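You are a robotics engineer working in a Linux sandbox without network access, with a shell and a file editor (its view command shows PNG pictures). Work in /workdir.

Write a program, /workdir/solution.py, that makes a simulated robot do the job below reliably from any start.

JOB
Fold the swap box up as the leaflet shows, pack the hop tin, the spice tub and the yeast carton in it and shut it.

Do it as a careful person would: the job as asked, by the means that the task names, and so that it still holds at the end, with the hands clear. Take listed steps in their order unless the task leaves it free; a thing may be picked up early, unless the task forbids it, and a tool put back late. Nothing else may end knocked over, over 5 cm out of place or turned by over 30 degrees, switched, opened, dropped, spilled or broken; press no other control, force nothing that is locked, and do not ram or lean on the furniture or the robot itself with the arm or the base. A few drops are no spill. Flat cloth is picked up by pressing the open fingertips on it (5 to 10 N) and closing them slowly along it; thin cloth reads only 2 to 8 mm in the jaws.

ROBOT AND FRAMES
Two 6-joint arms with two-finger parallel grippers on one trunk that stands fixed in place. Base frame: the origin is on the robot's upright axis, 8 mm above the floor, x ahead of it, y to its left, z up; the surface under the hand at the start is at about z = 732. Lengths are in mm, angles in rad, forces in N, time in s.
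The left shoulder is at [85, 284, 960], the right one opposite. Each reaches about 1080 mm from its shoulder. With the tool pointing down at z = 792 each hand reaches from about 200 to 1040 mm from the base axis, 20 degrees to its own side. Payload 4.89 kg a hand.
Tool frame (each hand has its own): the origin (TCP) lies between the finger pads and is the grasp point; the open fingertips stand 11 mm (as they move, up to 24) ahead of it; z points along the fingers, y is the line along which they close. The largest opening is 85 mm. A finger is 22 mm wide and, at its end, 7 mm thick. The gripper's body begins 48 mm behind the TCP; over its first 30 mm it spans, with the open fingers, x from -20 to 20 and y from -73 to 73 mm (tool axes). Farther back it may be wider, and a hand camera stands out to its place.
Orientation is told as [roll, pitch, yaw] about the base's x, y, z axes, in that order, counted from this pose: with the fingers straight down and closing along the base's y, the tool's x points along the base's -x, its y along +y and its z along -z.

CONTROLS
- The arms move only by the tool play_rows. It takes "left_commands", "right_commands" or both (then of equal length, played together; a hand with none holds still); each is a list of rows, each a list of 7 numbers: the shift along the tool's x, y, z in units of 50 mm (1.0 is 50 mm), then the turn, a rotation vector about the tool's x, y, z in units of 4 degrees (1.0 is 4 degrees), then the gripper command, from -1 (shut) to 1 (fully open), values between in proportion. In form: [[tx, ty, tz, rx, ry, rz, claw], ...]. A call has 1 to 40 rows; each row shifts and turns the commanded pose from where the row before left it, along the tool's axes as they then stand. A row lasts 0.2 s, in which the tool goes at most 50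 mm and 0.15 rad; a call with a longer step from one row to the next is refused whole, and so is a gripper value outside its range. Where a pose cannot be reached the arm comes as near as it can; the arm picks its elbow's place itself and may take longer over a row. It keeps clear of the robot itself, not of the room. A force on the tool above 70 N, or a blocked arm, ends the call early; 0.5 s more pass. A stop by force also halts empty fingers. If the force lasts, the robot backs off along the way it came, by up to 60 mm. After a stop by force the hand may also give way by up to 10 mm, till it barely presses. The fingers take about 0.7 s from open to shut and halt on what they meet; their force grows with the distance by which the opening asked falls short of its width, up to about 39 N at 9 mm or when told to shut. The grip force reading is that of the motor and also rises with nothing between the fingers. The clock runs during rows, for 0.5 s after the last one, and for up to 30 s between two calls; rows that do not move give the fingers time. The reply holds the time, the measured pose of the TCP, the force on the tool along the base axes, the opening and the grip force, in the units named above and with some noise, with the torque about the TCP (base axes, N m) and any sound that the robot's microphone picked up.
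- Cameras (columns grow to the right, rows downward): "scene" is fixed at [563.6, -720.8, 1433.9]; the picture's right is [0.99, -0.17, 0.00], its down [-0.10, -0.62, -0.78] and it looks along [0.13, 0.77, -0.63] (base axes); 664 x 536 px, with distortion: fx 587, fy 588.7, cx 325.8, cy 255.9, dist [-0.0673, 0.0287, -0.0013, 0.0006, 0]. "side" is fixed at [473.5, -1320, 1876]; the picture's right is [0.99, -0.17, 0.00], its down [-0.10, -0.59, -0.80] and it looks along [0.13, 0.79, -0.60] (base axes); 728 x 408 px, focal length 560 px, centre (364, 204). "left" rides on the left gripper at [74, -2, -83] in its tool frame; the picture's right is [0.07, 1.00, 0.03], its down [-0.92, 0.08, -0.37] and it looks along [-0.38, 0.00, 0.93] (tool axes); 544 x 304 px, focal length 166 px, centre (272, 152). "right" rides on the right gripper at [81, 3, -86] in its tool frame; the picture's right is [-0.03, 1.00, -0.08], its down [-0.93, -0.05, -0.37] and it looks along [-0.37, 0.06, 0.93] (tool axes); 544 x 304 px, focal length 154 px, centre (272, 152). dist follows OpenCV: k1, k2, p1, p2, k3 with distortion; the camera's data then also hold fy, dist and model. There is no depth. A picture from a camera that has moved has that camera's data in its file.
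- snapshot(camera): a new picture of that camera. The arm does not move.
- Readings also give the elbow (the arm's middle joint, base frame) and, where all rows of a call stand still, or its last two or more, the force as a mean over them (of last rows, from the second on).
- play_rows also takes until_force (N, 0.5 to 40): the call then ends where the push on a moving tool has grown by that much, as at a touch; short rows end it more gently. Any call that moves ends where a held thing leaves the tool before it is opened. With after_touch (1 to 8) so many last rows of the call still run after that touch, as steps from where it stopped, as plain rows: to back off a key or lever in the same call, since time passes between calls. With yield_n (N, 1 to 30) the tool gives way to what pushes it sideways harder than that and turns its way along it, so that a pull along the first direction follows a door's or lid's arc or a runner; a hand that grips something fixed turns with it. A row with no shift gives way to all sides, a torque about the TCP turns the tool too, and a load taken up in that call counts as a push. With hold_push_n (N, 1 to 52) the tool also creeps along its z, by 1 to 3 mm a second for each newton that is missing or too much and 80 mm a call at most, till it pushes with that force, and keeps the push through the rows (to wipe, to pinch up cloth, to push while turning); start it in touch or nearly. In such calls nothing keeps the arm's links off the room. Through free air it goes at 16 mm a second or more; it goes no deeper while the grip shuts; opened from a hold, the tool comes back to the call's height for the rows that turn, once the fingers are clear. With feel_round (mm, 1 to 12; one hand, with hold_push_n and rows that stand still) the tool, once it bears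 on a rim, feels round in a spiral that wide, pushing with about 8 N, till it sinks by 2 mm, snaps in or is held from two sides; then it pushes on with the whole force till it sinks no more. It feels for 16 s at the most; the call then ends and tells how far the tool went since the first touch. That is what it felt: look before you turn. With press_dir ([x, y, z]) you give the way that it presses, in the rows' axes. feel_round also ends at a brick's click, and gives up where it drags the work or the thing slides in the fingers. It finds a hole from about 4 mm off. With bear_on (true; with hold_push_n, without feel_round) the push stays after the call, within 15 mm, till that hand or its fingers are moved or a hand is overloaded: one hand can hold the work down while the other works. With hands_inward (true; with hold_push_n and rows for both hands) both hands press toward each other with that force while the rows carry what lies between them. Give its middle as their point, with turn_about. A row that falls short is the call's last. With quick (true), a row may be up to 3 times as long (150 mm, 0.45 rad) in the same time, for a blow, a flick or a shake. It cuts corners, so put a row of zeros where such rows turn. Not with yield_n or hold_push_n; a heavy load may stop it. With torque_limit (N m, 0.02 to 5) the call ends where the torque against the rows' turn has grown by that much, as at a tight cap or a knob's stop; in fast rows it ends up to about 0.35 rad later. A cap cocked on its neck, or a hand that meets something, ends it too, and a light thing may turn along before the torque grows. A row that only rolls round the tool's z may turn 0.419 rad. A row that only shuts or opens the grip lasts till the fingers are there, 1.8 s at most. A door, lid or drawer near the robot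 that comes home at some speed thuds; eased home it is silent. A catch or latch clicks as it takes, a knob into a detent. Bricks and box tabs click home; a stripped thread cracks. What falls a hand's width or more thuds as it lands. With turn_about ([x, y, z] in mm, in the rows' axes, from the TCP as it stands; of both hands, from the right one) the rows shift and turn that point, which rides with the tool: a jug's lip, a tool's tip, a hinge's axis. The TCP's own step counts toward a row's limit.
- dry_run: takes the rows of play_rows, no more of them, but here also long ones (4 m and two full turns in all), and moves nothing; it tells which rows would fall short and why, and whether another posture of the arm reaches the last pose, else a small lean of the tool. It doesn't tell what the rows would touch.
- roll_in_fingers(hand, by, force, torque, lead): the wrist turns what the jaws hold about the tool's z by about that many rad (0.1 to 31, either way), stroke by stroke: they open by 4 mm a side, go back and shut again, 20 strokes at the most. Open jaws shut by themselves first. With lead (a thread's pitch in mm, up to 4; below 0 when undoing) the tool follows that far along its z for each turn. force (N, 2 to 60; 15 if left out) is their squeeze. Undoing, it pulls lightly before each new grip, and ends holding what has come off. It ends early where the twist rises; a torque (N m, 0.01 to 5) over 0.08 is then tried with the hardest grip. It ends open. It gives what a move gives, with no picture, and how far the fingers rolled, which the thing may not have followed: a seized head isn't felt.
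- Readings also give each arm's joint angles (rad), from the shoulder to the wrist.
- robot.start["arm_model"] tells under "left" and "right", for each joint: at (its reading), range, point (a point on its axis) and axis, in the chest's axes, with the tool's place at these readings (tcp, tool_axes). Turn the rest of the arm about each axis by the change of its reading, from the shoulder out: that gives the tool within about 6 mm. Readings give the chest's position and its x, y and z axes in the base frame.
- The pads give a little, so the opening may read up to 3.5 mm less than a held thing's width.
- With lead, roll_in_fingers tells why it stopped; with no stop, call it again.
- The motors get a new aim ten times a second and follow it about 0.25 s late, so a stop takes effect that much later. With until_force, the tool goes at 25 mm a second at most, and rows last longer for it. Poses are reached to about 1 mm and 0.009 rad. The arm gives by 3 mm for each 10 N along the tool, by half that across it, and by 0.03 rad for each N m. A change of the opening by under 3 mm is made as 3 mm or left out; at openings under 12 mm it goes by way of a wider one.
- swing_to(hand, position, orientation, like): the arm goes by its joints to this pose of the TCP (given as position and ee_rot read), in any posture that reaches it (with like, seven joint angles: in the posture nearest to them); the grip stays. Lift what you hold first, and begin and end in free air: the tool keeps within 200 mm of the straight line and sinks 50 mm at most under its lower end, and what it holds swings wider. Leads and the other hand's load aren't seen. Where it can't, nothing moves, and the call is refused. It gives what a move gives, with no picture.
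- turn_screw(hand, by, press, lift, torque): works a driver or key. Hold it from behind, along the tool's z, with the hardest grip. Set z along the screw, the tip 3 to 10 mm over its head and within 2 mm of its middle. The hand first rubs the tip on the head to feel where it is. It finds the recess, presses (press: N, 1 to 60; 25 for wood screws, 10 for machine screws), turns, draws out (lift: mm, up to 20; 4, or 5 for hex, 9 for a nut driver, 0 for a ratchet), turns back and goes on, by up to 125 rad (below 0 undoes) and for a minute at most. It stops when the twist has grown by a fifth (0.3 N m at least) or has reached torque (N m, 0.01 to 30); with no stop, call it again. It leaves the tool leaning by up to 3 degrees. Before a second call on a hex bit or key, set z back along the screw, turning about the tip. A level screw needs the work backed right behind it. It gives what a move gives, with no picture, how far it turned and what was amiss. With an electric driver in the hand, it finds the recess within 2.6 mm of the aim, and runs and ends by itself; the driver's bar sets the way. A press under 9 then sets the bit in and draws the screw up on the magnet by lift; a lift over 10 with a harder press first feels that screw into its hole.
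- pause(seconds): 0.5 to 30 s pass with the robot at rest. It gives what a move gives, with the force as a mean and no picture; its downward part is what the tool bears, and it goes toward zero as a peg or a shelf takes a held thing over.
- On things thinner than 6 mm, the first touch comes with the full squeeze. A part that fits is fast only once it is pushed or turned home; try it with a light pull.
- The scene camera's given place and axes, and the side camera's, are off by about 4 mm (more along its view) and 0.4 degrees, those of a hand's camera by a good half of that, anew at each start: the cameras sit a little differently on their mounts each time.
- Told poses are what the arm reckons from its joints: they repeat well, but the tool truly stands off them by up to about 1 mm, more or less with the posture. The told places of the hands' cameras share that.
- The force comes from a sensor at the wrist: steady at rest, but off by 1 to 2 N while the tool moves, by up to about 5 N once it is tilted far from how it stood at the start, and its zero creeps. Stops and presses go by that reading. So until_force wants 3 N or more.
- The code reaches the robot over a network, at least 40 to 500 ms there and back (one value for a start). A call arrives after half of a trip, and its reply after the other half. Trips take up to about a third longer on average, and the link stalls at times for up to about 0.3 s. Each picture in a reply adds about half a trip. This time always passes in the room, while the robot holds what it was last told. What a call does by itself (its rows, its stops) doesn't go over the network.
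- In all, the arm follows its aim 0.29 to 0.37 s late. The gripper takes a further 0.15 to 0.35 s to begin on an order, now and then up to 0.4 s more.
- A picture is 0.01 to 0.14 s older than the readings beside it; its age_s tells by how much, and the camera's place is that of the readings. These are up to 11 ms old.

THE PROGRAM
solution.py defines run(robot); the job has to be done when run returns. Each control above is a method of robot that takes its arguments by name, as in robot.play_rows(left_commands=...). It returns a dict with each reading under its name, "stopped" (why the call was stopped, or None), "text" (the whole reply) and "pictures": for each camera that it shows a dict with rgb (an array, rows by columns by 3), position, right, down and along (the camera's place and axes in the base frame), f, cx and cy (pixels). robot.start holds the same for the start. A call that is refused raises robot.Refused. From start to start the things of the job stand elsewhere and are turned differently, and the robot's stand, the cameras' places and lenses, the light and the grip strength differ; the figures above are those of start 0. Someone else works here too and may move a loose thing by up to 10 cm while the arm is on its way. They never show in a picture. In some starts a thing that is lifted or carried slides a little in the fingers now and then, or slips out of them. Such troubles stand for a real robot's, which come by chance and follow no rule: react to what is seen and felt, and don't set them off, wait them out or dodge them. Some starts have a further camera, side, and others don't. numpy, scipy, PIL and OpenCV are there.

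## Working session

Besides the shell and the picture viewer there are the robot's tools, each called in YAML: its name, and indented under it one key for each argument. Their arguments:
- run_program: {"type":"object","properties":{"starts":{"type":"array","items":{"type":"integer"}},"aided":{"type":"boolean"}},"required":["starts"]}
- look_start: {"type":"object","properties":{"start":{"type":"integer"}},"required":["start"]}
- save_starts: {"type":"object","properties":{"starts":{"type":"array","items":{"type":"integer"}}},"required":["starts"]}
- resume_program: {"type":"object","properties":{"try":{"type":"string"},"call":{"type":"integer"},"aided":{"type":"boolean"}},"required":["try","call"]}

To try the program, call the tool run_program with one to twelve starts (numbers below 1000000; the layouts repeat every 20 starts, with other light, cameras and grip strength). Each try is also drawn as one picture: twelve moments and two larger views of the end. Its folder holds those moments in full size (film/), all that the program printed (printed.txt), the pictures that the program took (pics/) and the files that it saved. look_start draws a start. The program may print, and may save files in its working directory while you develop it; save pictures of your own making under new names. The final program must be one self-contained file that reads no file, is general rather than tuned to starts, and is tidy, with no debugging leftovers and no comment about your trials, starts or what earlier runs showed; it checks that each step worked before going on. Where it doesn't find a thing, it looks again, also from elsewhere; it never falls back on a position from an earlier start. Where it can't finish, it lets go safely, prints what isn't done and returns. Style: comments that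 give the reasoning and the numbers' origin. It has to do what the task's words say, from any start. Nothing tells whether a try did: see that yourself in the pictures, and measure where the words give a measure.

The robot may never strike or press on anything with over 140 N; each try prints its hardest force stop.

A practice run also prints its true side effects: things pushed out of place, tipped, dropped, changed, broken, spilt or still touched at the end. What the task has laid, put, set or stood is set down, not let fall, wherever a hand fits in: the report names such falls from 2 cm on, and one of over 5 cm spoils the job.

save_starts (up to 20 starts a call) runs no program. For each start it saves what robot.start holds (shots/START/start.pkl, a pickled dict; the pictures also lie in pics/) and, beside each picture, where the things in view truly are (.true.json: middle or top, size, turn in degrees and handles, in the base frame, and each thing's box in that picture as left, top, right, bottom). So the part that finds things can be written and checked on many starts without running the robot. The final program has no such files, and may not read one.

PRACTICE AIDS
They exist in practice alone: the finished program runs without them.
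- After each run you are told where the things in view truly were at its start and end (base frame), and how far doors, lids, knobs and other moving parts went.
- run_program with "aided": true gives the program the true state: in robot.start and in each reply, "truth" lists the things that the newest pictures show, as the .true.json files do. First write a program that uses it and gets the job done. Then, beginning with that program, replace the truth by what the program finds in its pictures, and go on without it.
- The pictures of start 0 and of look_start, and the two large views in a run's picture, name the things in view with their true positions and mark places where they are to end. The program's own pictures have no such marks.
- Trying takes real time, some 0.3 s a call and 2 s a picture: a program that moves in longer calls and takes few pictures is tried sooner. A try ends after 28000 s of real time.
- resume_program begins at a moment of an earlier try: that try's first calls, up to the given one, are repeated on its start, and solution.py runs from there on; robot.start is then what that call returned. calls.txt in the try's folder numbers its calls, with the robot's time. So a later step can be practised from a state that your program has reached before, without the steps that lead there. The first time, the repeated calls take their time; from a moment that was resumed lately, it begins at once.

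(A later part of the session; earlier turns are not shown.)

```bash
cd /workdir && wc -l new/*.py && cat new/a_rig.py new/b_box.py
```

```text
  173 new/a_rig.py
  104 new/b_box.py
  186 new/c_see.py
  209 new/d_table.py
  134 new/e_work.py
  244 new/f_fold.py
  260 new/g_pack.py
  104 new/y_dev.py
 1414 total
"""Fold the swap box as its leaflet shows, pack the three items in it and shut it.

The order is the leaflet's: sides, ears, front wall, inner wall, wings and flap, back wall, lid; the items
go in before the lid comes down. One hand holds the card down while the other folds. After each step the
hand cameras measure where the box stands and how far it is folded, and a step that fell short is repeated.
Lengths are in mm, angles in degrees, forces in N.
"""
import re
from collections import namedtuple
from functools import partial
from itertools import product

import cv2
import numpy as np
from scipy import ndimage, optimize
from scipy.spatial.transform import Rotation

HANDS = ("left", "right")
SHOULDER = {"left": np.array([60.0, 420.0]), "right": np.array([60.0, -420.0])}  # the arms' upright first axes
UP = np.array([0.0, 0.0, 1.0])
DOWN = np.diag([-1.0, 1.0, -1.0])  # the tool's axes at roll = pitch = yaw = 0


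class Setback(Exception):
    """A step did not work; the text says what was seen or felt."""


def vec(*a):
    return np.array(a, float)


def cs(degrees):
    return vec(np.cos(np.radians(degrees)), np.sin(np.radians(degrees)))


def angle_of(v):
    return np.degrees(np.arctan2(v[1], v[0]))


def wrap(degrees, period=360):
    return (degrees + period / 2) % period - period / 2


def turn(rotvec):
    return Rotation.from_rotvec(rotvec).as_matrix()


def yawed(degrees):
    return turn(UP * np.radians(degrees))


def turn_between(R, Q):
    return Rotation.from_matrix(R.T @ Q).as_rotvec()


def level(xy, z):
    """Points of a level plane."""
    xy = np.asarray(xy, float)
    return np.concatenate([xy, np.full(xy.shape[:-1] + (1,), z)], -1)


# ---------------------------------------------------------------- the arms

# A waypoint: TCP, tool axes, jaw opening, and the longest step (mm a row) on the way to it.
Way = namedtuple("Way", "p R w step")


def ahead(w):
    """How far the fingertips stand ahead of the TCP: they swing on 57.5 mm links, 24.3 mm when shut."""
    return np.sqrt(57.5 ** 2 - (w / 2 - 5.7) ** 2) - 32.9


def pointing_down(yaw=0.0, tilt=0.0):
    """Tool axes with the jaws closing level and the wrist leant `tilt` away from the camera's side."""
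    return yawed(yaw) @ turn(vec(0, np.radians(tilt), 0)) @ DOWN


def yaw_of(R):
    return wrap(angle_of(R[:, 1]) - 90)


# How an arm stands: its bearing, the distance from shoulder to wrist (817 mm when straight), and the
# middles of spheres that cover the lower end of the forearm.
Posture = namedtuple("Posture", "bearing stretch forearm")
FOREARM = 62.0  # the spheres' radius


def posture(h, tcp, R):
    """For one TCP or many; the lengths are the arm model's. The forearm ends 127 mm to the outer side of the hand."""
    side, wrist = np.sign(SHOULDER[h][1]), tcp - 242 * R[:, 2]
    x, y, _ = (wrist - (*SHOULDER[h], 0)).T
    bearing = angle_of((x, y)) + side * np.degrees(np.arcsin(134 / np.hypot(x, y).clip(134)))
    forward = level(cs(bearing).T, 0)
    outward = side * np.cross(UP, forward)
    link = side * np.cross(R[:, 2], outward)
    wrist = wrist - 100 * link / np.linalg.norm(link, axis=-1, keepdims=True)
    span = wrist - (*SHOULDER[h], 960)
    forearm = [wrist + a * outward - b * (forward - UP / 4) for a, b in ((70, 0), (135, 0), (127, 70), (127, 140))]
    return Posture(bearing, np.hypot((span * forward).sum(-1), span[..., 2]), np.stack(forearm, -2))


class Rig:
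    """Both arms. Rows are steps from the commanded pose, so that pose is tracked here as `aim`."""

    def __init__(self, robot):
        self.robot, self.last = robot, robot.start
        self.aim = {h: Way(*self.pose(h), self.opening(h), 30) for h in HANDS}
        self.zero = {h: np.zeros(3) for h in HANDS}
        self.clicks = 0

    def pose(self, h):
        return vec(*self.last[h + "_position"]), Rotation.from_euler("xyz", self.last[h + "_ee_rot"]).as_matrix() @ DOWN

    def opening(self, h):
        return self.last[h + "_opening"]

    def tip(self, h):
        p, R = self.pose(h)
        return p + R[:, 2] * ahead(self.opening(h))

    def force(self, h):
        return vec(*self.last[h + "_force"]) - self.zero[h]

    def tare(self, h):
        """In free air: take up the arm's last millimetre of error and the force sensor's creep."""
        p, R = self.pose(h)
        within_noise = np.linalg.norm(turn_between(R, self.aim[h].R)) < 0.012
        self.aim[h] = self.aim[h]._replace(p=p, R=self.aim[h].R if within_noise else R)
        self.zero[h] = vec(*self.last[h + "_force"])

    def steps(self, h, ways):
        """The waypoints cut into steps that each fit into one row."""
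        a, out = self.aim[h], []
        for b in ways:
            rotvec = turn_between(a.R, b.R)
            n = int(np.ceil(max(np.linalg.norm(b.p - a.p) / b.step, np.linalg.norm(rotvec) / 0.14, 1)))
            out += [b._replace(p=a.p + (b.p - a.p) * t, R=a.R @ turn(rotvec * t)) for t in np.arange(1, n + 1) / n]
            a = b
        return out

    def rows(self, h, steps):
        return [[float(x) for x in (*(a.R.T @ (b.p - a.p) / 50), *(turn_between(a.R, b.R) / np.radians(4)),
                                    np.clip(b.w / 42.5 - 1, -1, 1))] for a, b in zip([self.aim[h]] + steps, steps)]

    def play(self, paths, snaps=0, **options):
        """Play {hand: waypoints}. Returns why the robot did not get to the end, or None.

        Card that snaps away between the jaws counts as a held thing that left them, and stops both hands.
        The move goes on after up to `snaps` such stops.
        """
        before = dict(self.aim)
        steps = {h: self.steps(h, ways) for h, ways in paths.items()}
        n = max(map(len, steps.values()))
        steps = {h: s + s[-1:] * (n - len(s)) for h, s in steps.items()}
        for i in range(0, n, 40):
            part = {h: s[i:i + 40] for h, s in steps.items()}
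            self.last = self.robot.play_rows(**{h + "_commands": self.rows(h, s) for h, s in part.items()}, **options)
            stopped, text = self.last["stopped"], self.last["text"]
            self.clicks += text.count("click")
            self.aim.update({h: s[-1] for h, s in part.items()})
            # A stop sets the commanded pose of both hands to where they are; so does falling short, for one hand.
            reset = [h for h in HANDS if stopped or h + " hand out of reach" in text]
            self.aim.update({h: Way(*self.pose(h), self.aim[h].w, 30) for h in reset})
            snap = re.search(r"row (\d+).*left the tool", stopped or "")
            if snap and snaps:
                rest = {h: s[min(i + int(snap[1]), n) - 1:] for h, s in steps.items()}
                return self.play({h: rest.get(h, [before[h]._replace(step=8)]) for h in HANDS}, snaps - 1)
            if reset:
                return stopped or "out of reach"
        return None

    def wait(self, seconds):
        self.last = self.robot.pause(seconds=seconds)


# ---------------------------------------------------------------- the box

# The die cut in mm, in the box's frame with the blank flat. A panel hangs on its parent by a crease
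# through `hinge`; `out` points from the crease into the panel. Folding angles are in degrees.
Panel = namedtuple("Panel", "parent hinge out outline")
HALF_CARD = 1.5


def band(half, y0, y1, far_half=None):
    return [(-half, y0), (half, y0), (far_half or half, y1), (-(far_half or half), y1)]


def die_cut():
    cut = {"floor": Panel(None, (0, 0), (0, 1), band(86.5, -81.5, 81.5)),
           "front wall": Panel("floor", (0, -81.5), (0, -1), band(85, -81.5, -134.5)),
           "wall top": Panel("front wall", (0, -134.5), (0, -1), band(82, -134.5, -141.4)),
           "inner wall": Panel("wall top", (0, -141.4), (0, -1), band(81, -141.4, -191, 79)),
           "back wall": Panel("floor", (0, 81.5), (0, 1), band(85, 81.5, 134.5)),
           "lid": Panel("back wall", (0, 134.5), (0, 1), band(82, 134.5, 287.7)),
           "flap": Panel("lid", (0, 287.7), (0, 1), band(77, 287.7, 333, 65))}
    for side, s in (("near", 1), ("far", -1)):
        def add(name, parent, hinge, out, outline, sy=1):
            flip = vec(s, sy)
            cut[f"{side} {name}"] = Panel(parent, hinge * flip, out * flip, outline * flip)

        add("tab", "inner wall", (0, -191), (0, -1), [(30, -191), (62, -191), (62, -194), (30, -194)])
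        add("side", "floor", (86.5, 0), (1, 0), [(86.5, -78), (139.5, -78), (139.5, 78), (86.5, 78)])
        for end, sy in (("front", -1), ("back", 1)):
            add(f"{end} ear", f"{side} side", (86.5, 78), (0, 1),
                [(88, 78), (138, 78), (138, 119), (127, 138.5), (88, 138.5)], sy)
        add("wing", "lid", (82, 220), (1, 0),
            [(82, 141), (102, 154), (117, 171), (126, 190), (126, 263), (82, 280)])
    return cut


PANELS = die_cut()


def rim_of(outline):
    """Points 4 mm apart round a panel's edge on both faces of the card, and the edge's direction at each."""
    points, along = [], []
    corners = np.array(outline, float)
    for a, b in zip(corners, np.roll(corners, -1, 0)):
        length = np.linalg.norm(b - a)
        for t in np.linspace(0, 1, int(length / 4) + 2):
            points += [(*(a + (b - a) * t), z) for z in (-HALF_CARD, HALF_CARD)]
            along += [(*(b - a) / length, 0)] * 2
    return np.array(points), np.array(along)


RIMS = {name: rim_of(panel.outline) for name, panel in PANELS.items()}
RIM_OWNER = np.concatenate([[name] * len(points) for name, (points, _) in RIMS.items()])


class Box:
    """Where the box stands and how far it is folded.

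    Its frame: origin in the middle of the floor's card, y toward the lid, x toward the robot, z up.
    The box is symmetric, so the frame may be a mirrored one: one set of moves serves either way round.
    """

    def __init__(self, centre, yaw, angles=()):
        self.centre, self.yaw, self.angles = vec(*centre), yaw, dict(angles)
        self.axes = yawed(yaw)
        self.mirrored = self.axes[0, 0] > 0
        if self.mirrored:
            self.axes[:, 0] *= -1
        self.hands = HANDS[::-1] if self.mirrored else HANDS  # the one at the front end, the one at the lid's

    def to_base(self, points):
        return self.centre + np.asarray(points, float) @ self.axes.T

    def from_base(self, points):
        return (points - self.centre) @ self.axes

    def folded(self, angles):
        return Box(self.centre, self.yaw, {**self.angles, **angles})

    def rims(self):
        """The edge points of all panels and the edges' directions, in the base frame."""
        place, points, along = {None: (self.axes, self.centre)}, [], []
        for name, panel in PANELS.items():
            R, t = place[panel.parent]
            if self.angles.get(name):
                hinge = vec(*panel.hinge, 0)
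                bend = turn(vec(panel.out[1], -panel.out[0], 0) * np.radians(self.angles[name]))
                R, t = R @ bend, t + R @ (hinge - bend @ hinge)
            place[name] = R, t
            points.append(RIMS[name][0] @ R.T + t)
            along.append(RIMS[name][1] @ R.T)
        return np.concatenate(points), np.concatenate(along)

    def tool(self, lean=0.0, roll=0.0):
        """Tool axes: camera `roll` degrees from the box's x toward its y, wrist leant `lean` toward y."""
        tilt = turn(vec(-np.radians(lean), 0, 0))
        x, z = self.axes @ tilt @ vec(*cs(roll), 0), self.axes @ tilt @ -UP
        return np.array([x, np.cross(z, x), z]).T

    def at(self, tip, lean=0.0, w=0.0, step=30.0, roll=0.0):
        """The waypoint that puts the middle of the fingertips at `tip`."""
        R = self.tool(lean, roll)
        return Way(self.to_base(tip) - R[:, 2] * ahead(w), R, w, step)
```

```bash
cd /workdir && cat new/c_see.py
```

```text
# ---------------------------------------------------------------- seeing

CELL = 5.0  # mm, of the top view
GRID = np.stack(np.meshgrid(np.arange(100, 1300, CELL), np.arange(-950, 950, CELL), indexing="ij"), -1)


class Camera:
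    """What is learnt about a hand's camera."""

    def __init__(self):
        self.error = np.zeros(7)  # shift (mm) and turn (rad) on its mount; pixels by which blur widens the card
        self.table = self.card = None  # their hues


class View:
    """One picture."""

    def __init__(self, camera, picture):
        self.camera, self.place = camera, vec(*picture["position"])
        self.axes = np.array([picture["right"], picture["down"], picture["along"]], float).T
        self.f, self.middle = picture["f"], vec(picture["cx"], picture["cy"]) - 0.5
        self.rgb = cv2.GaussianBlur(np.asarray(picture["rgb"], np.float32), (0, 0), 0.6) + 2
        # Ratios of the colours stay the same in light and shade.
        self.hue = np.log(self.rgb[..., :2] / self.rgb[..., 2:])

    def project(self, points):
        """Pixels (column, row); NaN for points behind the camera."""
        q = (points - self.place) @ (self.axes @ turn(self.camera.error[3:6])) - self.camera.error[:3]
        return q[..., :2] / np.where(q[..., 2:] > 15, q[..., 2:], np.nan) * self.f + self.middle

    @staticmethod
    def read(image, pixels, outside=np.nan):
        where = np.nan_to_num(pixels, nan=-9).astype(np.float32)
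        values = cv2.remap(image.astype(np.float32), where.reshape(len(where), -1, 2), None, cv2.INTER_LINEAR,
                           borderValue=[outside] * 4)
        return values.reshape(where.shape[:-1] + image.shape[2:])

    def cardness(self):
        """0 where the picture has the table's hue, 1 where it has the card's."""
        span = self.camera.card - self.camera.table
        return (self.hue - self.camera.table) @ span / (span @ span)

    def greenness(self):
        """The hue at right angles to that, on the same scale."""
        span = self.camera.card - self.camera.table
        return (self.hue - self.camera.table) @ (-span[1], span[0]) / (span @ span)

    def card_or_table(self):
        """1 on card, -1 on table, 0 on the rest. The black gripper is told by its darkness; its hue can be any."""
        card, red = self.cardness(), cv2.blur(self.rgb[..., 0], (3, 3))
        table = abs(card) < 0.18
        lit = red > 0.62 * (red * table).sum() / (table.sum() + 1)
        return np.float32(ndimage.binary_opening((card > 0.7) & (card < 1.5) & lit, iterations=2)) - (table & lit)

    def bare(self):
        """The pixels that show bare table: its hue, smooth, of about its brightness, and no small islands."""
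        like = np.float32((abs(self.cardness()) < 0.18) & (abs(self.greenness()) < 0.1))
        light = self.rgb.sum(-1)
        usual = cv2.blur(light * like, (61, 61)) / (cv2.blur(like, (61, 61)) + 1e-6)
        smooth = ndimage.morphological_gradient(light, (3, 3)) < 0.2 * usual
        like = cv2.medianBlur(np.uint8((like > 0) & smooth & (light < 1.25 * usual) & (light > 0.45 * usual)), 3)
        labels, _ = ndimage.label(ndimage.binary_opening(like, iterations=2))
        return (labels > 0) & (np.bincount(labels.ravel())[labels] > 2000)

    def backdrop(self):
        """The pixels that show what an item may stand on: bare table or card."""
        card = np.uint8((abs(self.cardness() - 1) < 0.18) & (abs(self.greenness()) < 0.05))
        return self.bare() | ndimage.binary_opening(cv2.medianBlur(card, 3), iterations=2)

    def shows(self, item):
        """The pixels with the colour that only this item has: green, deep blue or yellow."""
        card, green = (cv2.medianBlur(np.float32(m), 3) for m in (self.cardness(), self.greenness()))
        if item == "hop tin":
            return (green > 0.06) & (card > 0.2) & (ndimage.maximum_filter(card, 7) < 1.1)
        return card < -0.2 if item == "spice tub" else (green > 0.04) & (card > 1.15)

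    def stands_out(self, point):
        """Whether the colours within 15 mm of a point differ from those 45 mm round it, as an item's do."""
        inner, outer = (np.log(self.read(self.rgb, self.project(point + level(cs(np.arange(0, 360, 15)).T * r, 0)), 1))
                        for r in (np.tile((5, 10, 15), 8)[:, None], 45))
        return np.median(np.linalg.norm(inner - np.median(outer, 0), axis=1)) > 0.3

    def silhouette(self, box, zoom=1):
        mask = np.zeros(np.multiply(self.rgb.shape[:2], zoom), np.uint8)
        pixels = (self.project(box.rims()[0]) + 0.5) * zoom - 0.5
        for name in PANELS:
            own = pixels[(RIM_OWNER == name) & np.isfinite(pixels[:, 0])]
            if len(own):
                cv2.fillConvexPoly(mask, cv2.convexHull(np.int32(own * 8)), 1, shift=3)
        return mask

    def edges(self, box, reach):
        """Where card meets table within `reach` pixels of the box's outline: rim indices, pixels, normals."""
        points, along = box.rims()
        pixels = self.project(points)
        normal = (self.project(points + along) - pixels)[:, ::-1] * (1, -1)
        normal /= np.linalg.norm(normal, axis=1, keepdims=True)
        mask = self.silhouette(box, 4)
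        inner, outer = (self.read(mask, (pixels + normal * s + 0.5) * 4 - 0.5, 0) > 0.5 for s in (-0.5, 0.5))
        index = np.flatnonzero(inner != outer)
        if not len(index):
            return index, pixels[index], normal[index]
        pixels, normal = pixels[index], (normal * np.where(inner, 1, -1)[:, None])[index]
        offsets = np.arange(-reach - 3, reach + 3.1, 0.5)
        line = pixels[:, None] + normal[:, None] * offsets[:, None]
        # Red beyond the table's own share: zero all over the table, and linear in a blurred edge.
        red = self.read(self.rgb[..., 0] - np.exp(self.camera.table[0]) * self.rgb[..., 2], line)
        card = self.read(self.cardness(), line)
        drop = np.nan_to_num(red[:, 4:-8] - red[:, 8:-4])
        fits = (card[:, :-12] > 0.7) & (card[:, 12:] < 0.25)
        k, rows = np.argmax(drop * fits, 1).clip(1, drop.shape[1] - 2), np.arange(len(index))
        a, b, c = drop[rows, k - 1], drop[rows, k], drop[rows, k + 1]
        good = fits[rows, k] & (b > a) & (b >= c)
        offset = offsets[k[good] + 6] + 0.25 * (a - c)[good] / (a - 2 * b + c)[good]
        return index[good], pixels[good] + normal[good] * offset[:, None], normal[good]


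def find_blank(views, z):
    """The flat blank by its shape, warm on a cool table. Returns it and the correlation."""
    layers = np.array([v.read(v.hue[..., 0] - np.percentile(v.hue[..., 0], 8), v.project(level(GRID, z))) for v in views])
    warmth = (np.nansum(layers, 0) + 0.05) / (np.isfinite(layers).sum(0) + 0.1)
    middle, half, best = vec(0, 70, 0), 62, (-1, None)
    for yaw in range(-180, 180, 3):
        shape = np.zeros((2 * half + 1,) * 2, np.float32)
        offset = yawed(yaw) @ middle
        cells = Box(-offset, yaw).rims()[0][:, 1::-1] / CELL + half
        for name in PANELS:
            cv2.fillConvexPoly(shape, cv2.convexHull(np.int32(cells[RIM_OWNER == name] * 8)), 1, shift=3)
        around = cv2.dilate(shape, np.ones((9, 9))) - shape
        score = cv2.filter2D(warmth.astype(np.float32), -1, shape / shape.sum() - around / around.sum())
        if score.max() > best[0]:
            best = score.max(), Box(level(GRID[np.unravel_index(score.argmax(), score.shape)], z) - offset, yaw)
    return best[::-1]


def learn_colours(views, box):
    """Each camera's hue of the card (inside the blank) and of the table (the cooler half of what lies round it)."""
    for camera in {v.camera for v in views}:
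        card, around = [], []
        for v in (v for v in views if v.camera is camera):
            mask = v.silhouette(box)
            card.append(v.hue[ndimage.binary_erosion(mask, iterations=4)])
            around.append(v.hue[ndimage.binary_dilation(mask, iterations=14) & ~ndimage.binary_dilation(mask, iterations=5)])
        around = np.concatenate(around)
        camera.card = np.median(np.concatenate(card), 0)
        camera.table = np.median(around[around[:, 0] < np.percentile(around[:, 0], 65)], 0)


def fit_box(views, box, reaches=(6, 3, 2), loose=(), calibrate=False, height_within=0.001):
    """Fit the box's place to its outline in the views. Returns it and the number of edge points that agree.

    `loose` maps the panels whose angles are fitted as well to how uncertain these are. `calibrate` also
    fits the cameras' errors (on their mounts about 2.3 mm and 0.004 rad).
    """
    loose, cameras = dict(loose), list({v.camera: 0 for v in views}) if calibrate else []
    spread = np.array([30, 30, height_within, 10, *loose.values()] + ([2.3] * 3 + [0.004] * 3 + [0.5]) * len(cameras))

    def state(x):
        d = x * spread
        for camera, error in zip(cameras, d[4 + len(loose):].reshape(-1, 7)):
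            camera.error = error
        bent = {name: box.angles.get(name, 0) + change for name, change in zip(loose, d[4:])}
        return Box(box.centre + d[:3], box.yaw + d[3], {**box.angles, **bent})

    def misses(x):
        points = state(x).rims()[0]
        return np.nan_to_num(np.concatenate([((v.project(points[index]) - seen) * normal).sum(1) + v.camera.error[6]
                                             for v, (index, seen, normal) in zip(views, found)]))

    x = np.zeros(len(spread))
    for reach in reaches:
        guess = state(x)
        found = [v.edges(guess, reach) for v in views]
        for _ in range(4):
            weight = 1 / np.hypot(1, misses(x) / (reach / 4))
            x = optimize.least_squares(lambda y: np.r_[misses(y) * weight, y], x, max_nfev=3, method="lm").x
    return state(x), int((abs(misses(x)) < 1).sum())


def likeliest(views, boxes):
    """The first of these boxes whose outline holds about the most card and the least table."""
    weights = [v.card_or_table() for v in views]
    scores = np.array([sum((v.silhouette(box) * w).sum() for v, w in zip(views, weights)) for box in boxes])
    return boxes[np.argmax(scores > scores.max() - 130)]  # an ear, the smallest panel, covers some 500 pixels
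```

```bash
cd /workdir && cat new/e_work.py
```

```text
# ---------------------------------------------------------------- what all steps share

STIFFNESS = vec(3.2, 3.2, 2.5)  # N/mm of arm and fingers together, across the tool and along it
ALOFT = BOTTLE + 40  # fingertips this high above the table pass over everything


class Work:
    """The arms, what is known of the box and the table, and small moves in the box's frame."""

    def __init__(self, robot):
        self.rig = Rig(robot)
        self.cameras = {h: Camera() for h in HANDS}
        self.box = self.table = None

    def views(self, hands=HANDS):
        return [View(self.cameras[h], self.rig.robot.snapshot(camera=h)["pictures"][h]) for h in hands]

    def both(self, paths):
        stopped = self.rig.play(paths, snaps=4)
        if stopped:
            raise Setback(stopped)

    def go(self, h, *ways):
        self.both({h: ways})

    def tip(self, h):
        return self.box.from_base(self.rig.tip(h))

    def force(self, h):
        return self.rig.force(h) @ self.box.axes

    def shifted(self, h, by, step=30.0):
        aim = self.rig.aim[h]
        return aim._replace(p=aim.p + self.box.axes @ vec(*by), step=step)

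    def press(self, h, want):
        """Shift the aim of a hand that is in touch till it feels this force."""
        for _ in range(4):
            error = self.force(h) - vec(*want)
            if np.linalg.norm(error) < 3.5:
                break
            self.go(h, self.shifted(h, error / STIFFNESS, 6))

    def hold(self, h, y, lean, force):
        """Pin the card to the table with the shut fingertips, leaning away from the other hand."""
        self.go(h, self.box.at((0, y, 90), lean), self.box.at((0, y, 12), lean))
        self.rig.tare(h)
        self.go(h, self.box.at((0, y, -6), lean, step=4))
        self.press(h, force)

    def lifted(self, h, height):
        """The way up to a height in the base frame. The press comes off first, so that the card isn't dragged."""
        slack = self.rig.aim[h]._replace(p=self.rig.pose(h)[0], step=6)
        rise = max(height - self.rig.tip(h)[2], 0)
        return [slack, slack._replace(p=slack.p + UP * min(rise, 6)), slack._replace(p=slack.p + UP * rise, step=35)]

    def let_go(self, *hands, height=100.0):
        self.both({h: self.lifted(h, self.box.centre[2] + height) for h in hands})

    def look_down(self, roll=90.0):
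        """Both hands over the ends of the box. Rolled outward, the pictures' long side spans its width."""
        front, rear = self.box.hands
        _, end, top = self.box.from_base(self.box.rims()[0]).max(0)
        height = max(130, top + 50)
        self.both({h: self.lifted(h, self.box.centre[2] + height - 30) + [self.box.at((0, y, height), roll=r, step=40)] * 2
                   for h, y, r in ((front, -110, -roll), (rear, min(end + 25, 250), roll))})
        for h in HANDS:
            self.rig.tare(h)
        return self.views()

    def inspect(self, expected):
        """Let go and measure the box anew. The panels just folded are looked for at all angles, the expected first."""
        views, box = self.look_down(), self.box.folded(expected)
        for name in expected:
            angles = sorted(range(-48 if name.endswith(" ear") else 0, 112, 4), key=lambda a: abs(a - expected[name]))
            box = likeliest(views, [box.folded({name: a}) for a in angles])
        box, agreeing = fit_box(views, box, (12, 6, 3, 2), {name: 3 for name in box.angles})
        if agreeing < 120:
            raise Setback("the box is not where and as it should be")
        self.box = box

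    def expect(self, name, least, most=115):
        if not least <= self.box.angles[name] <= most:
            raise Setback(f"the {name} stands at {self.box.angles[name]:.0f} degrees")

    def over(self, xy, height, R, w, step=40.0):
        """The waypoint with the fingertips at a height above the table."""
        return Way(vec(*xy, self.table.z + height) - R[:, 2] * ahead(w), R, w, step)

    def travel(self, h, xy, height, R, w, step=40.0):
        """Up, across and down, no higher than the box and the tall things near the way call for."""
        start, aim = self.rig.tip(h), self.rig.aim[h]
        line = np.linspace(start[:2], xy, 30)
        rims = self.box.rims()[0]
        near = np.linalg.norm(rims[:, None, :2] - line, axis=-1).min(1) < 80
        clear = max(height, rims[near, 2].max(initial=0) - self.table.z + 35)
        if self.table.arm_room(h, level(line, self.table.z + clear), R).min() < 40:
            clear = max(clear, 110)  # the forearm's underside is 180 mm above the fingertips
        if lookup(self.table.tall, line).min() < 110:  # the camera stands out by 100 mm
            clear = max(clear, ALOFT)
        # The yaw changes by way of its mean, since the wrist can't roll through the half turn.
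        halfway = yawed((yaw_of(aim.R) - yaw_of(R)) / 2) @ R
        middle = self.over(line.mean(0), (max(clear, start[2] - self.table.z) + clear) / 2, halfway, w, step)
        stopped = self.rig.play({h: [self.lifted(h, self.table.z + clear)[-1], middle, self.over(xy, clear, R, w, step)]})
        if stopped not in (None, "out of reach"):  # far out, the arm reaches only on the way down
            raise Setback(stopped)
        self.go(h, *[self.over(xy, height, R, w, 30)] * 2)

    def park(self, h):
        self.travel(h, SHOULDER[h] + (410, 0), ALOFT + 20, DOWN, self.rig.aim[h].w)

    def survey(self):
        """Find the blank, the items and the free table from above, from more places while something is missing."""
        camera_level = pointing_down(tilt=21)  # the cameras squint toward the fingers by that much
        self.rig.play({h: [aim._replace(p=vec(*aim.p[:2], 1150), w=0, step=45)] for h, aim in self.rig.aim.items()})
        views, missing = [], ["swap box"]
        for x, y in ((720, 230), (540, 520), (470, 200), (680, 480)):
            self.rig.play({h: [Way(vec(x, y * side, 1150), camera_level, 0, 45)] * 2 for h, side in zip(HANDS, (1, -1))})
            views += self.views()
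            if len(views) < 4:
                continue
            box, contrast = find_blank(views, 735)  # the table is at about 732; the fit finds its height
            if contrast < 0.25:
                continue
            learn_colours(views, box)
            self.box, agreeing = fit_box(views, box, calibrate=True, height_within=30)
            if agreeing > 600:
                self.table = Table(views, self.box)
                missing = [name for name in ITEMS if name not in self.table.items]
                if not missing:
                    return
        raise Setback("can't find the " + " or the ".join(missing))
```

```bash
cd /workdir && cat new/f_fold.py
```

```text
# ---------------------------------------------------------------- folding

FINGER = 11.0  # half the width of a fingertip
WALL, LID, FLAP, WING = 53.0, 153.2, 45.0, 44.0  # lengths from the crease, as in the die cut
FRONT = 109.5  # front wall, wall top and inner wall together
SIGN = {"near": 1, "far": -1, "back": 1, "front": -1}


class Folding(Work):
    """The folds. A crease springs back to about 0.64 (bend - 14 degrees), so walls are bent far past upright."""

    def corner(self, name, d, z, lean=0.0, step=10.0, along=0.0):
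        """Shut fingers with their narrow face toward a crease, its lower edge d outside the crease and z above it."""
        out = vec(*PANELS[name].out, 0)
        c, s = cs(lean)
        tip = vec(*PANELS[name].hinge, 0) + vec(0, along, 0) + out * (d + FINGER * c) + UP * (z - FINGER * s)
        return self.box.at(tip, lean * out[1], step=step, roll=90 * out[1])

    def press_on_edge(self, h, name, length, preload, along=0.0):
        """Set the fingertips on the table and aim them some way past a flat panel's edge: 3 N a millimetre."""
        at = partial(self.corner, name, along=along)
        self.go(h, at(length + 7, 90, step=35), at(length + 7, 4, step=25))
        self.rig.tare(h)
        return [at(length + 2, -1.5, step=4), at(length - 1, -3, step=4), at(length - preload, -3, step=4)]

    def lift_edge(self, h, name, length, along=0.0):
        """Raise a flat panel by friction on its edge; of 40 degrees it keeps enough for a fingertip to get under it."""
        at, r = partial(self.corner, name, along=along), length - 8
        self.go(h, *self.press_on_edge(h, name, length, 8, along),
                *[at(r * c, (r + 2.5) * s - 1.7, step=6) for c, s in map(cs, range(0, 41, 5))])
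        held = self.force(h)[:2] @ PANELS[name].out > 3
        self.go(h, at(length + 6, length * cs(40)[1] - 11), at(length + 6, 2, step=15))
        if not held:
            raise Setback(f"the finger slipped off the {name}")

    def pushing(self, name, length, angle, lean=0.0, along=0.0, step=10.0):
        """The finger against a panel at this angle: the edge rides on its face till upright, then its corner bears."""
        c, s = cs(angle)
        r = length - 13
        d, z = (length * c, max(length * s - 13, 0.5)) if angle < 90 else (r * c, r * s - HALF_CARD * c)
        return self.corner(name, d + HALF_CARD * s, z, lean, step, along)

    def stand_up(self, h, name, length, bend, lift_at, push_at):
        """Lift a side or a wing and crease it so that it stays upright."""
        if self.box.angles.get(name, 0) < 8:
            self.lift_edge(h, name, length, lift_at)
        else:
            self.go(h, self.corner(name, length + 6, 90, step=35, along=push_at))
        at = partial(self.pushing, name, length, along=push_at)
        self.go(h, self.corner(name, length + 6, 2, step=20, along=push_at), *map(at, np.linspace(0, bend, 22)))
        self.rig.wait(6)  # the crease goes on setting for about that long
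        self.go(h, *[at(a, step=15) for a in np.linspace(bend, 60, 8)])

    def side(self, which):
        front, rear = self.box.hands
        name, s = which + " side", SIGN[which]
        # The holding hand is in line with the push and braced against it, or the blank would turn.
        self.hold(rear, 15, 38, (-9 * s, 0, 50))
        self.go(front, self.box.at((150 * s, -70, 90)))
        self.stand_up(front, name, WALL, 158, 17, -20)
        self.inspect({name: 88, which + " front ear": -24, which + " back ear": -24})  # bending it splays the ears
        self.expect(name, 82)

    def ear(self, h, sx, sy):
        """Sweep an ear in with the upright finger, low down so that the side isn't pushed over."""
        def at(angle, clear=0.0, z=18.0, step=12.0):
            c, s = cs(angle)
            along, normal = vec(-sx * s, sy * c, 0), vec(sx * c, sy * s, 0)
            off = HALF_CARD + clear + FINGER * abs(c) + 9 * abs(s)
            return self.box.at(vec(86.5 * sx, 78 * sy, z) + along * 42 + normal * off, step=step)

        self.go(h, at(0, 38, 90, 35), at(0, 38, step=30), *map(at, np.linspace(0, 150, 16)))
        self.rig.wait(4)
        self.go(h, *[at(a, step=20) for a in np.linspace(150, 55, 6)], at(55, z=90, step=30))

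    def ears(self, end):
        front, rear = self.box.hands
        holder, folder = (rear, front) if end == "front" else (front, rear)
        self.hold(holder, -15 * SIGN[end], -38 * SIGN[end], (0, 0, 30))
        for which in ("far", "near"):
            self.ear(folder, SIGN[which], SIGN[end])
        # Ears that spring back draw the sides outward; those get a nudge upright.
        for which in ("near", "far"):
            at = partial(self.corner, which + " side", along=50 * SIGN[end])
            over = self.box.at((60 * SIGN[which], 110 * SIGN[end], 90), step=40)
            self.go(folder, over, at(25, 90, step=40), at(25, 40, step=30), at(-1, 40), at(25, 40), at(25, 90, step=30), over)
        self.inspect({f"near {end} ear": 84, f"far {end} ear": 84, "near side": 88, "far side": 88})
        for which in ("near", "far"):
            self.expect(f"{which} {end} ear", 60)
            self.expect(which + " side", 82)

    def front_wall(self):
        """Three creases lie in a row here, and the first of them to give way takes nearly all the bend."""
        front, rear = self.box.hands
        at = partial(self.corner, "front wall")
        self.hold(rear, 25, 38, (0, 6, 45))
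        if sum(self.box.angles.get(name, 0) for name in ("front wall", "wall top", "inner wall")) < 14:
            # Lifted by friction on this circle, the edge stays pressed on with about 10 N while the card curls up.
            self.go(front, *self.press_on_edge(front, "front wall", FRONT, 5),
                    *[at(d, z, step=3) for d, z in ((104, 5), (103, 12), (101.5, 20), (99, 28), (93, 39), (84, 50))])
            self.go(front, at(116, 45, step=15))
        # Leaning back, the finger is a ramp that pushes upward rather than inward: that loads the innermost crease.
        self.go(front, at(118, 60, step=35), at(118, 2, step=20),
                *[at(*pose, 5) for pose in ((107, -1.5, 0), (104, 5, 5), (102, 12, 15), (99, 20, 25), (94, 28, 30))],
                *[at(*(98 - a / 9) * cs(a), min(30, 54 - 0.6 * a)) for a in range(24, 91, 6)])
        # Pushed close to it, the crease at the wall's top goes before the inner wall's. Its spring will draw the tabs down.
        self.go(front, at(8, WALL + 17), *[at(*(0, WALL) + 17 * cs(a), step=4) for a in range(90, 166, 15)])
        self.rig.wait(4)
        self.go(front, at(-10, WALL + 17), at(30, 62, step=15), at(100, 62, step=20))
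        self.box = self.box.folded({"front wall": 48, "wall top": 32})
        self.inspect({"inner wall": 16, "wall top": 32, "front wall": 48})
        self.expect("front wall", 32)

    def inner_wall(self):
        front, rear = self.box.hands

        def at(y, z, lean, w, step=7.0):
            """The edge of the inner finger's pad at (y, z)."""
            return self.box.at((0, *vec(y, z) - w / 2 * cs(lean)), -lean, w, step)

        self.hold(rear, 55, 38, (0, 0, 40))
        self.go(front, at(-145, 125, 30, 52, 30), at(-140, 82, 45, 58, 20))
        self.rig.tare(front)
        # The inner finger wipes the inner wall over, 45 mm from the wall's top, while the outer one backs the wall.
        self.go(front, at(-80, 82, 45, 58, 10), at(-49, 82, 40, 54),
                at(-39, 70, 26, 52), at(-36, 53, 12, 52), at(-39, 37, 4, 48))
        # Leaning inward, the jaws bear low on the inner wall, where its tabs rub over the floor.
        self.go(front, at(-46, 24, -4, 42, 5), at(-53, 17, -9, 37, 3), at(-59, 14, -12, 32, 2))
        self.go(front, *[self.box.at((0, -79, 18), 12, step=5)] * 2)
        # With a light grip they then slide down the doubled wall and drag the tabs into their slots.
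        self.go(front, *[self.box.at((0, -80, 17), 13, 12, 5)] * 2)
        self.go(front, self.box.at((0, -80, -1), 13, 12, 1.5))
        self.go(front, *[self.box.at((0, -79, 6), 6, 30)] * 4)
        self.go(front, self.box.at((0, -78, 90), w=30))
        self.box = self.box.folded({"wall top": 75, "inner wall": 104})
        self.inspect({"front wall": 92})
        self.expect("front wall", 75)  # a wall that the tabs don't hold springs back to about 50
        self.go(front, self.box.at((0, -75, 90)), self.box.at((0, -75, 62)))
        self.rig.tare(front)
        self.go(front, self.box.at((0, -75, 46), step=3))
        self.press(front, (*self.force(front)[:2], 30))  # the tabs click home at 10 to 20 N
        self.let_go(front)
        if not self.rig.clicks:
            raise Setback("the tabs did not click into their slots")
        self.box = self.box.folded({"front wall": 90, "wall top": 93, "inner wall": 86})

    def hold_lid(self, force):
        front, rear = self.box.hands
        self.both({front: [self.box.at((0, 170, 110), -38, step=40)], rear: [self.shifted(rear, (0, 95, 0))]})
        self.hold(front, 222, -38, force)

    def wing(self, which):
        rear, name, s = self.box.hands[1], which + " wing", SIGN[which]
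        self.hold_lid((-9 * s, 0, 50))
        self.go(rear, self.box.at((140 * s, 305, 90)))
        self.stand_up(rear, name, WING, 164, 0, 25)
        self.inspect({name: 92})
        self.expect(name, 87)  # a wing that leans outward would land on the side

    def flap(self):
        """Only up to the right angle: its spring against the front wall is what keeps the lid shut."""
        rear = self.box.hands[1]
        self.hold_lid((0, -9, 50))
        if self.box.angles.get("flap", 0) < 8:
            self.lift_edge(rear, "flap", FLAP)
        self.go(rear, self.corner("flap", FLAP + 6, 2, step=25),
                *[self.pushing("flap", FLAP, a, np.clip(a - 70, 0, 10)) for a in np.linspace(0, 90, 14)],
                self.corner("flap", FLAP + 5, 30, 10))
        self.inspect({"flap": 40})
        self.expect("flap", 30)

    def lid_slope(self):
        """How steeply the line from the floor's crease to the lid's end rises."""
        return self.box.angles["back wall"] + self.box.angles["lid"] * LID / (WALL + LID)

    def back_wall(self):
        """Raise lid and back wall as one by a finger under the flap; the crease at the floor takes the most."""
        front, rear = self.box.hands

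        def at(angle, step=10.0):
            """Close to the flap's crease, and drawing in as the lid's crease gives, or the flap would slide off."""
            return self.corner("back wall", *(WALL + LID + 11.5 - angle / 18) * cs(angle + 3.5), 32 - angle / 6, step)

        self.hold(front, 0, -12, (0, 0, 35))
        self.go(rear, self.corner("flap", FLAP + 5, self.tip(rear)[2], 32, 30), self.corner("flap", FLAP + 5, 13.5, 32, 25),
                *map(at, np.linspace(0, 96, 14)))
        self.rig.wait(3)
        self.go(rear, *[at(a, 25) for a in range(85, 30, -10)], self.corner("back wall", 235, 130, 25, 25))
        self.box = self.box.folded({"back wall": 36, "lid": 5})
        self.inspect({"back wall": 32})
        if self.lid_slope() < 22:
            raise Setback("the back wall does not stay up")

    def lid(self):
        front, rear = self.box.hands
        hinge, span = vec(81.5, WALL), 70.0

        def raising(angle):
            return self.corner("back wall", *(WALL + LID - 14) * cs(angle) + HALF_CARD * cs(angle - 90), 30 - angle / 7, 14)

        def on_lid(angle, r):
            return hinge + r * cs(90 + angle) + HALF_CARD * cs(angle)

        def astride(angle):
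            """One fingertip behind the back wall, 9 mm under its top, and the other on the lid at this angle."""
            behind = hinge + (HALF_CARD, -9)
            lean = 90 - angle + np.degrees(np.arcsin((HALF_CARD - (behind - hinge) @ cs(angle)) / span))
            return self.box.at((0, *behind + span / 2 * cs(180 - lean)), lean, span, 4)

        def at_front(y, z, lean=0.0, step=5.0):
            return self.corner("front wall", -81.5 - y, z, lean, step)

        # The front hand pins the box by its wall, leaning out of the flap's way.
        self.go(front, at_front(-64, 110, 50, 30), at_front(-64, 78, 50, 20))
        self.rig.tare(front)
        self.go(front, at_front(-64, 64, 50, 4))
        self.press(front, (0, 0, 25))
        start = min(self.lid_slope() - 8, 85)
        outside = raising(start)._replace(step=30)
        outside = outside._replace(p=outside.p + self.box.axes @ vec(0, 45, 0))
        self.go(rear, outside._replace(p=vec(*outside.p[:2], self.rig.aim[rear].p[2])), outside,
                *map(raising, np.linspace(start, 90, 8)),
                *[self.corner("back wall", *on_lid(a, r) - (hinge[0], 0), lean)
                  for a, r, lean in ((12, 135, 18), (22, 115, 25), (32, 90, 35), (45, 79, 45))])
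        self.go(rear, self.box.at((0, *on_lid(45, 68)), 45), *[self.box.at((0, *on_lid(45, 68)), 45, span)] * 4,
                self.box.at((0, *on_lid(45, 27)), 45, span, 8), *map(astride, (45, 50, 55, 60)))
        # It then pushes the flap in by its edge, against the finger behind the box, till it hangs inside the wall.
        edge = [hinge + LID * cs(90 + 64) + FLAP * cs(90 + 64 + a) for a in range(40, 101, 10)]
        self.go(front, *self.lifted(front, self.rig.tip(front)[2] + 5), at_front(-118, 78, 50, 15), at_front(-112, 91, 0, 15))
        self.rig.tare(front)
        self.go(rear, astride(64))
        self.go(front, *[at_front(y - 0.5, z - 18) for y, z in edge])
        if self.force(front)[1] > -2:
            raise Setback("the flap was not felt")
        self.go(rear, *map(astride, range(66, 87, 2)))
        self.go(front, at_front(-95, 62))
        self.go(rear, *map(astride, range(88, 95, 2)))
        self.go(rear, self.shifted(rear, (0, 5, 3), 3))
        self.box = self.box.folded({"back wall": 88, "lid": 92, "flap": 88})
        self.inspect({"lid": 92, "flap": 88})
        self.expect("lid", 85)
        self.expect("flap", 75)
```

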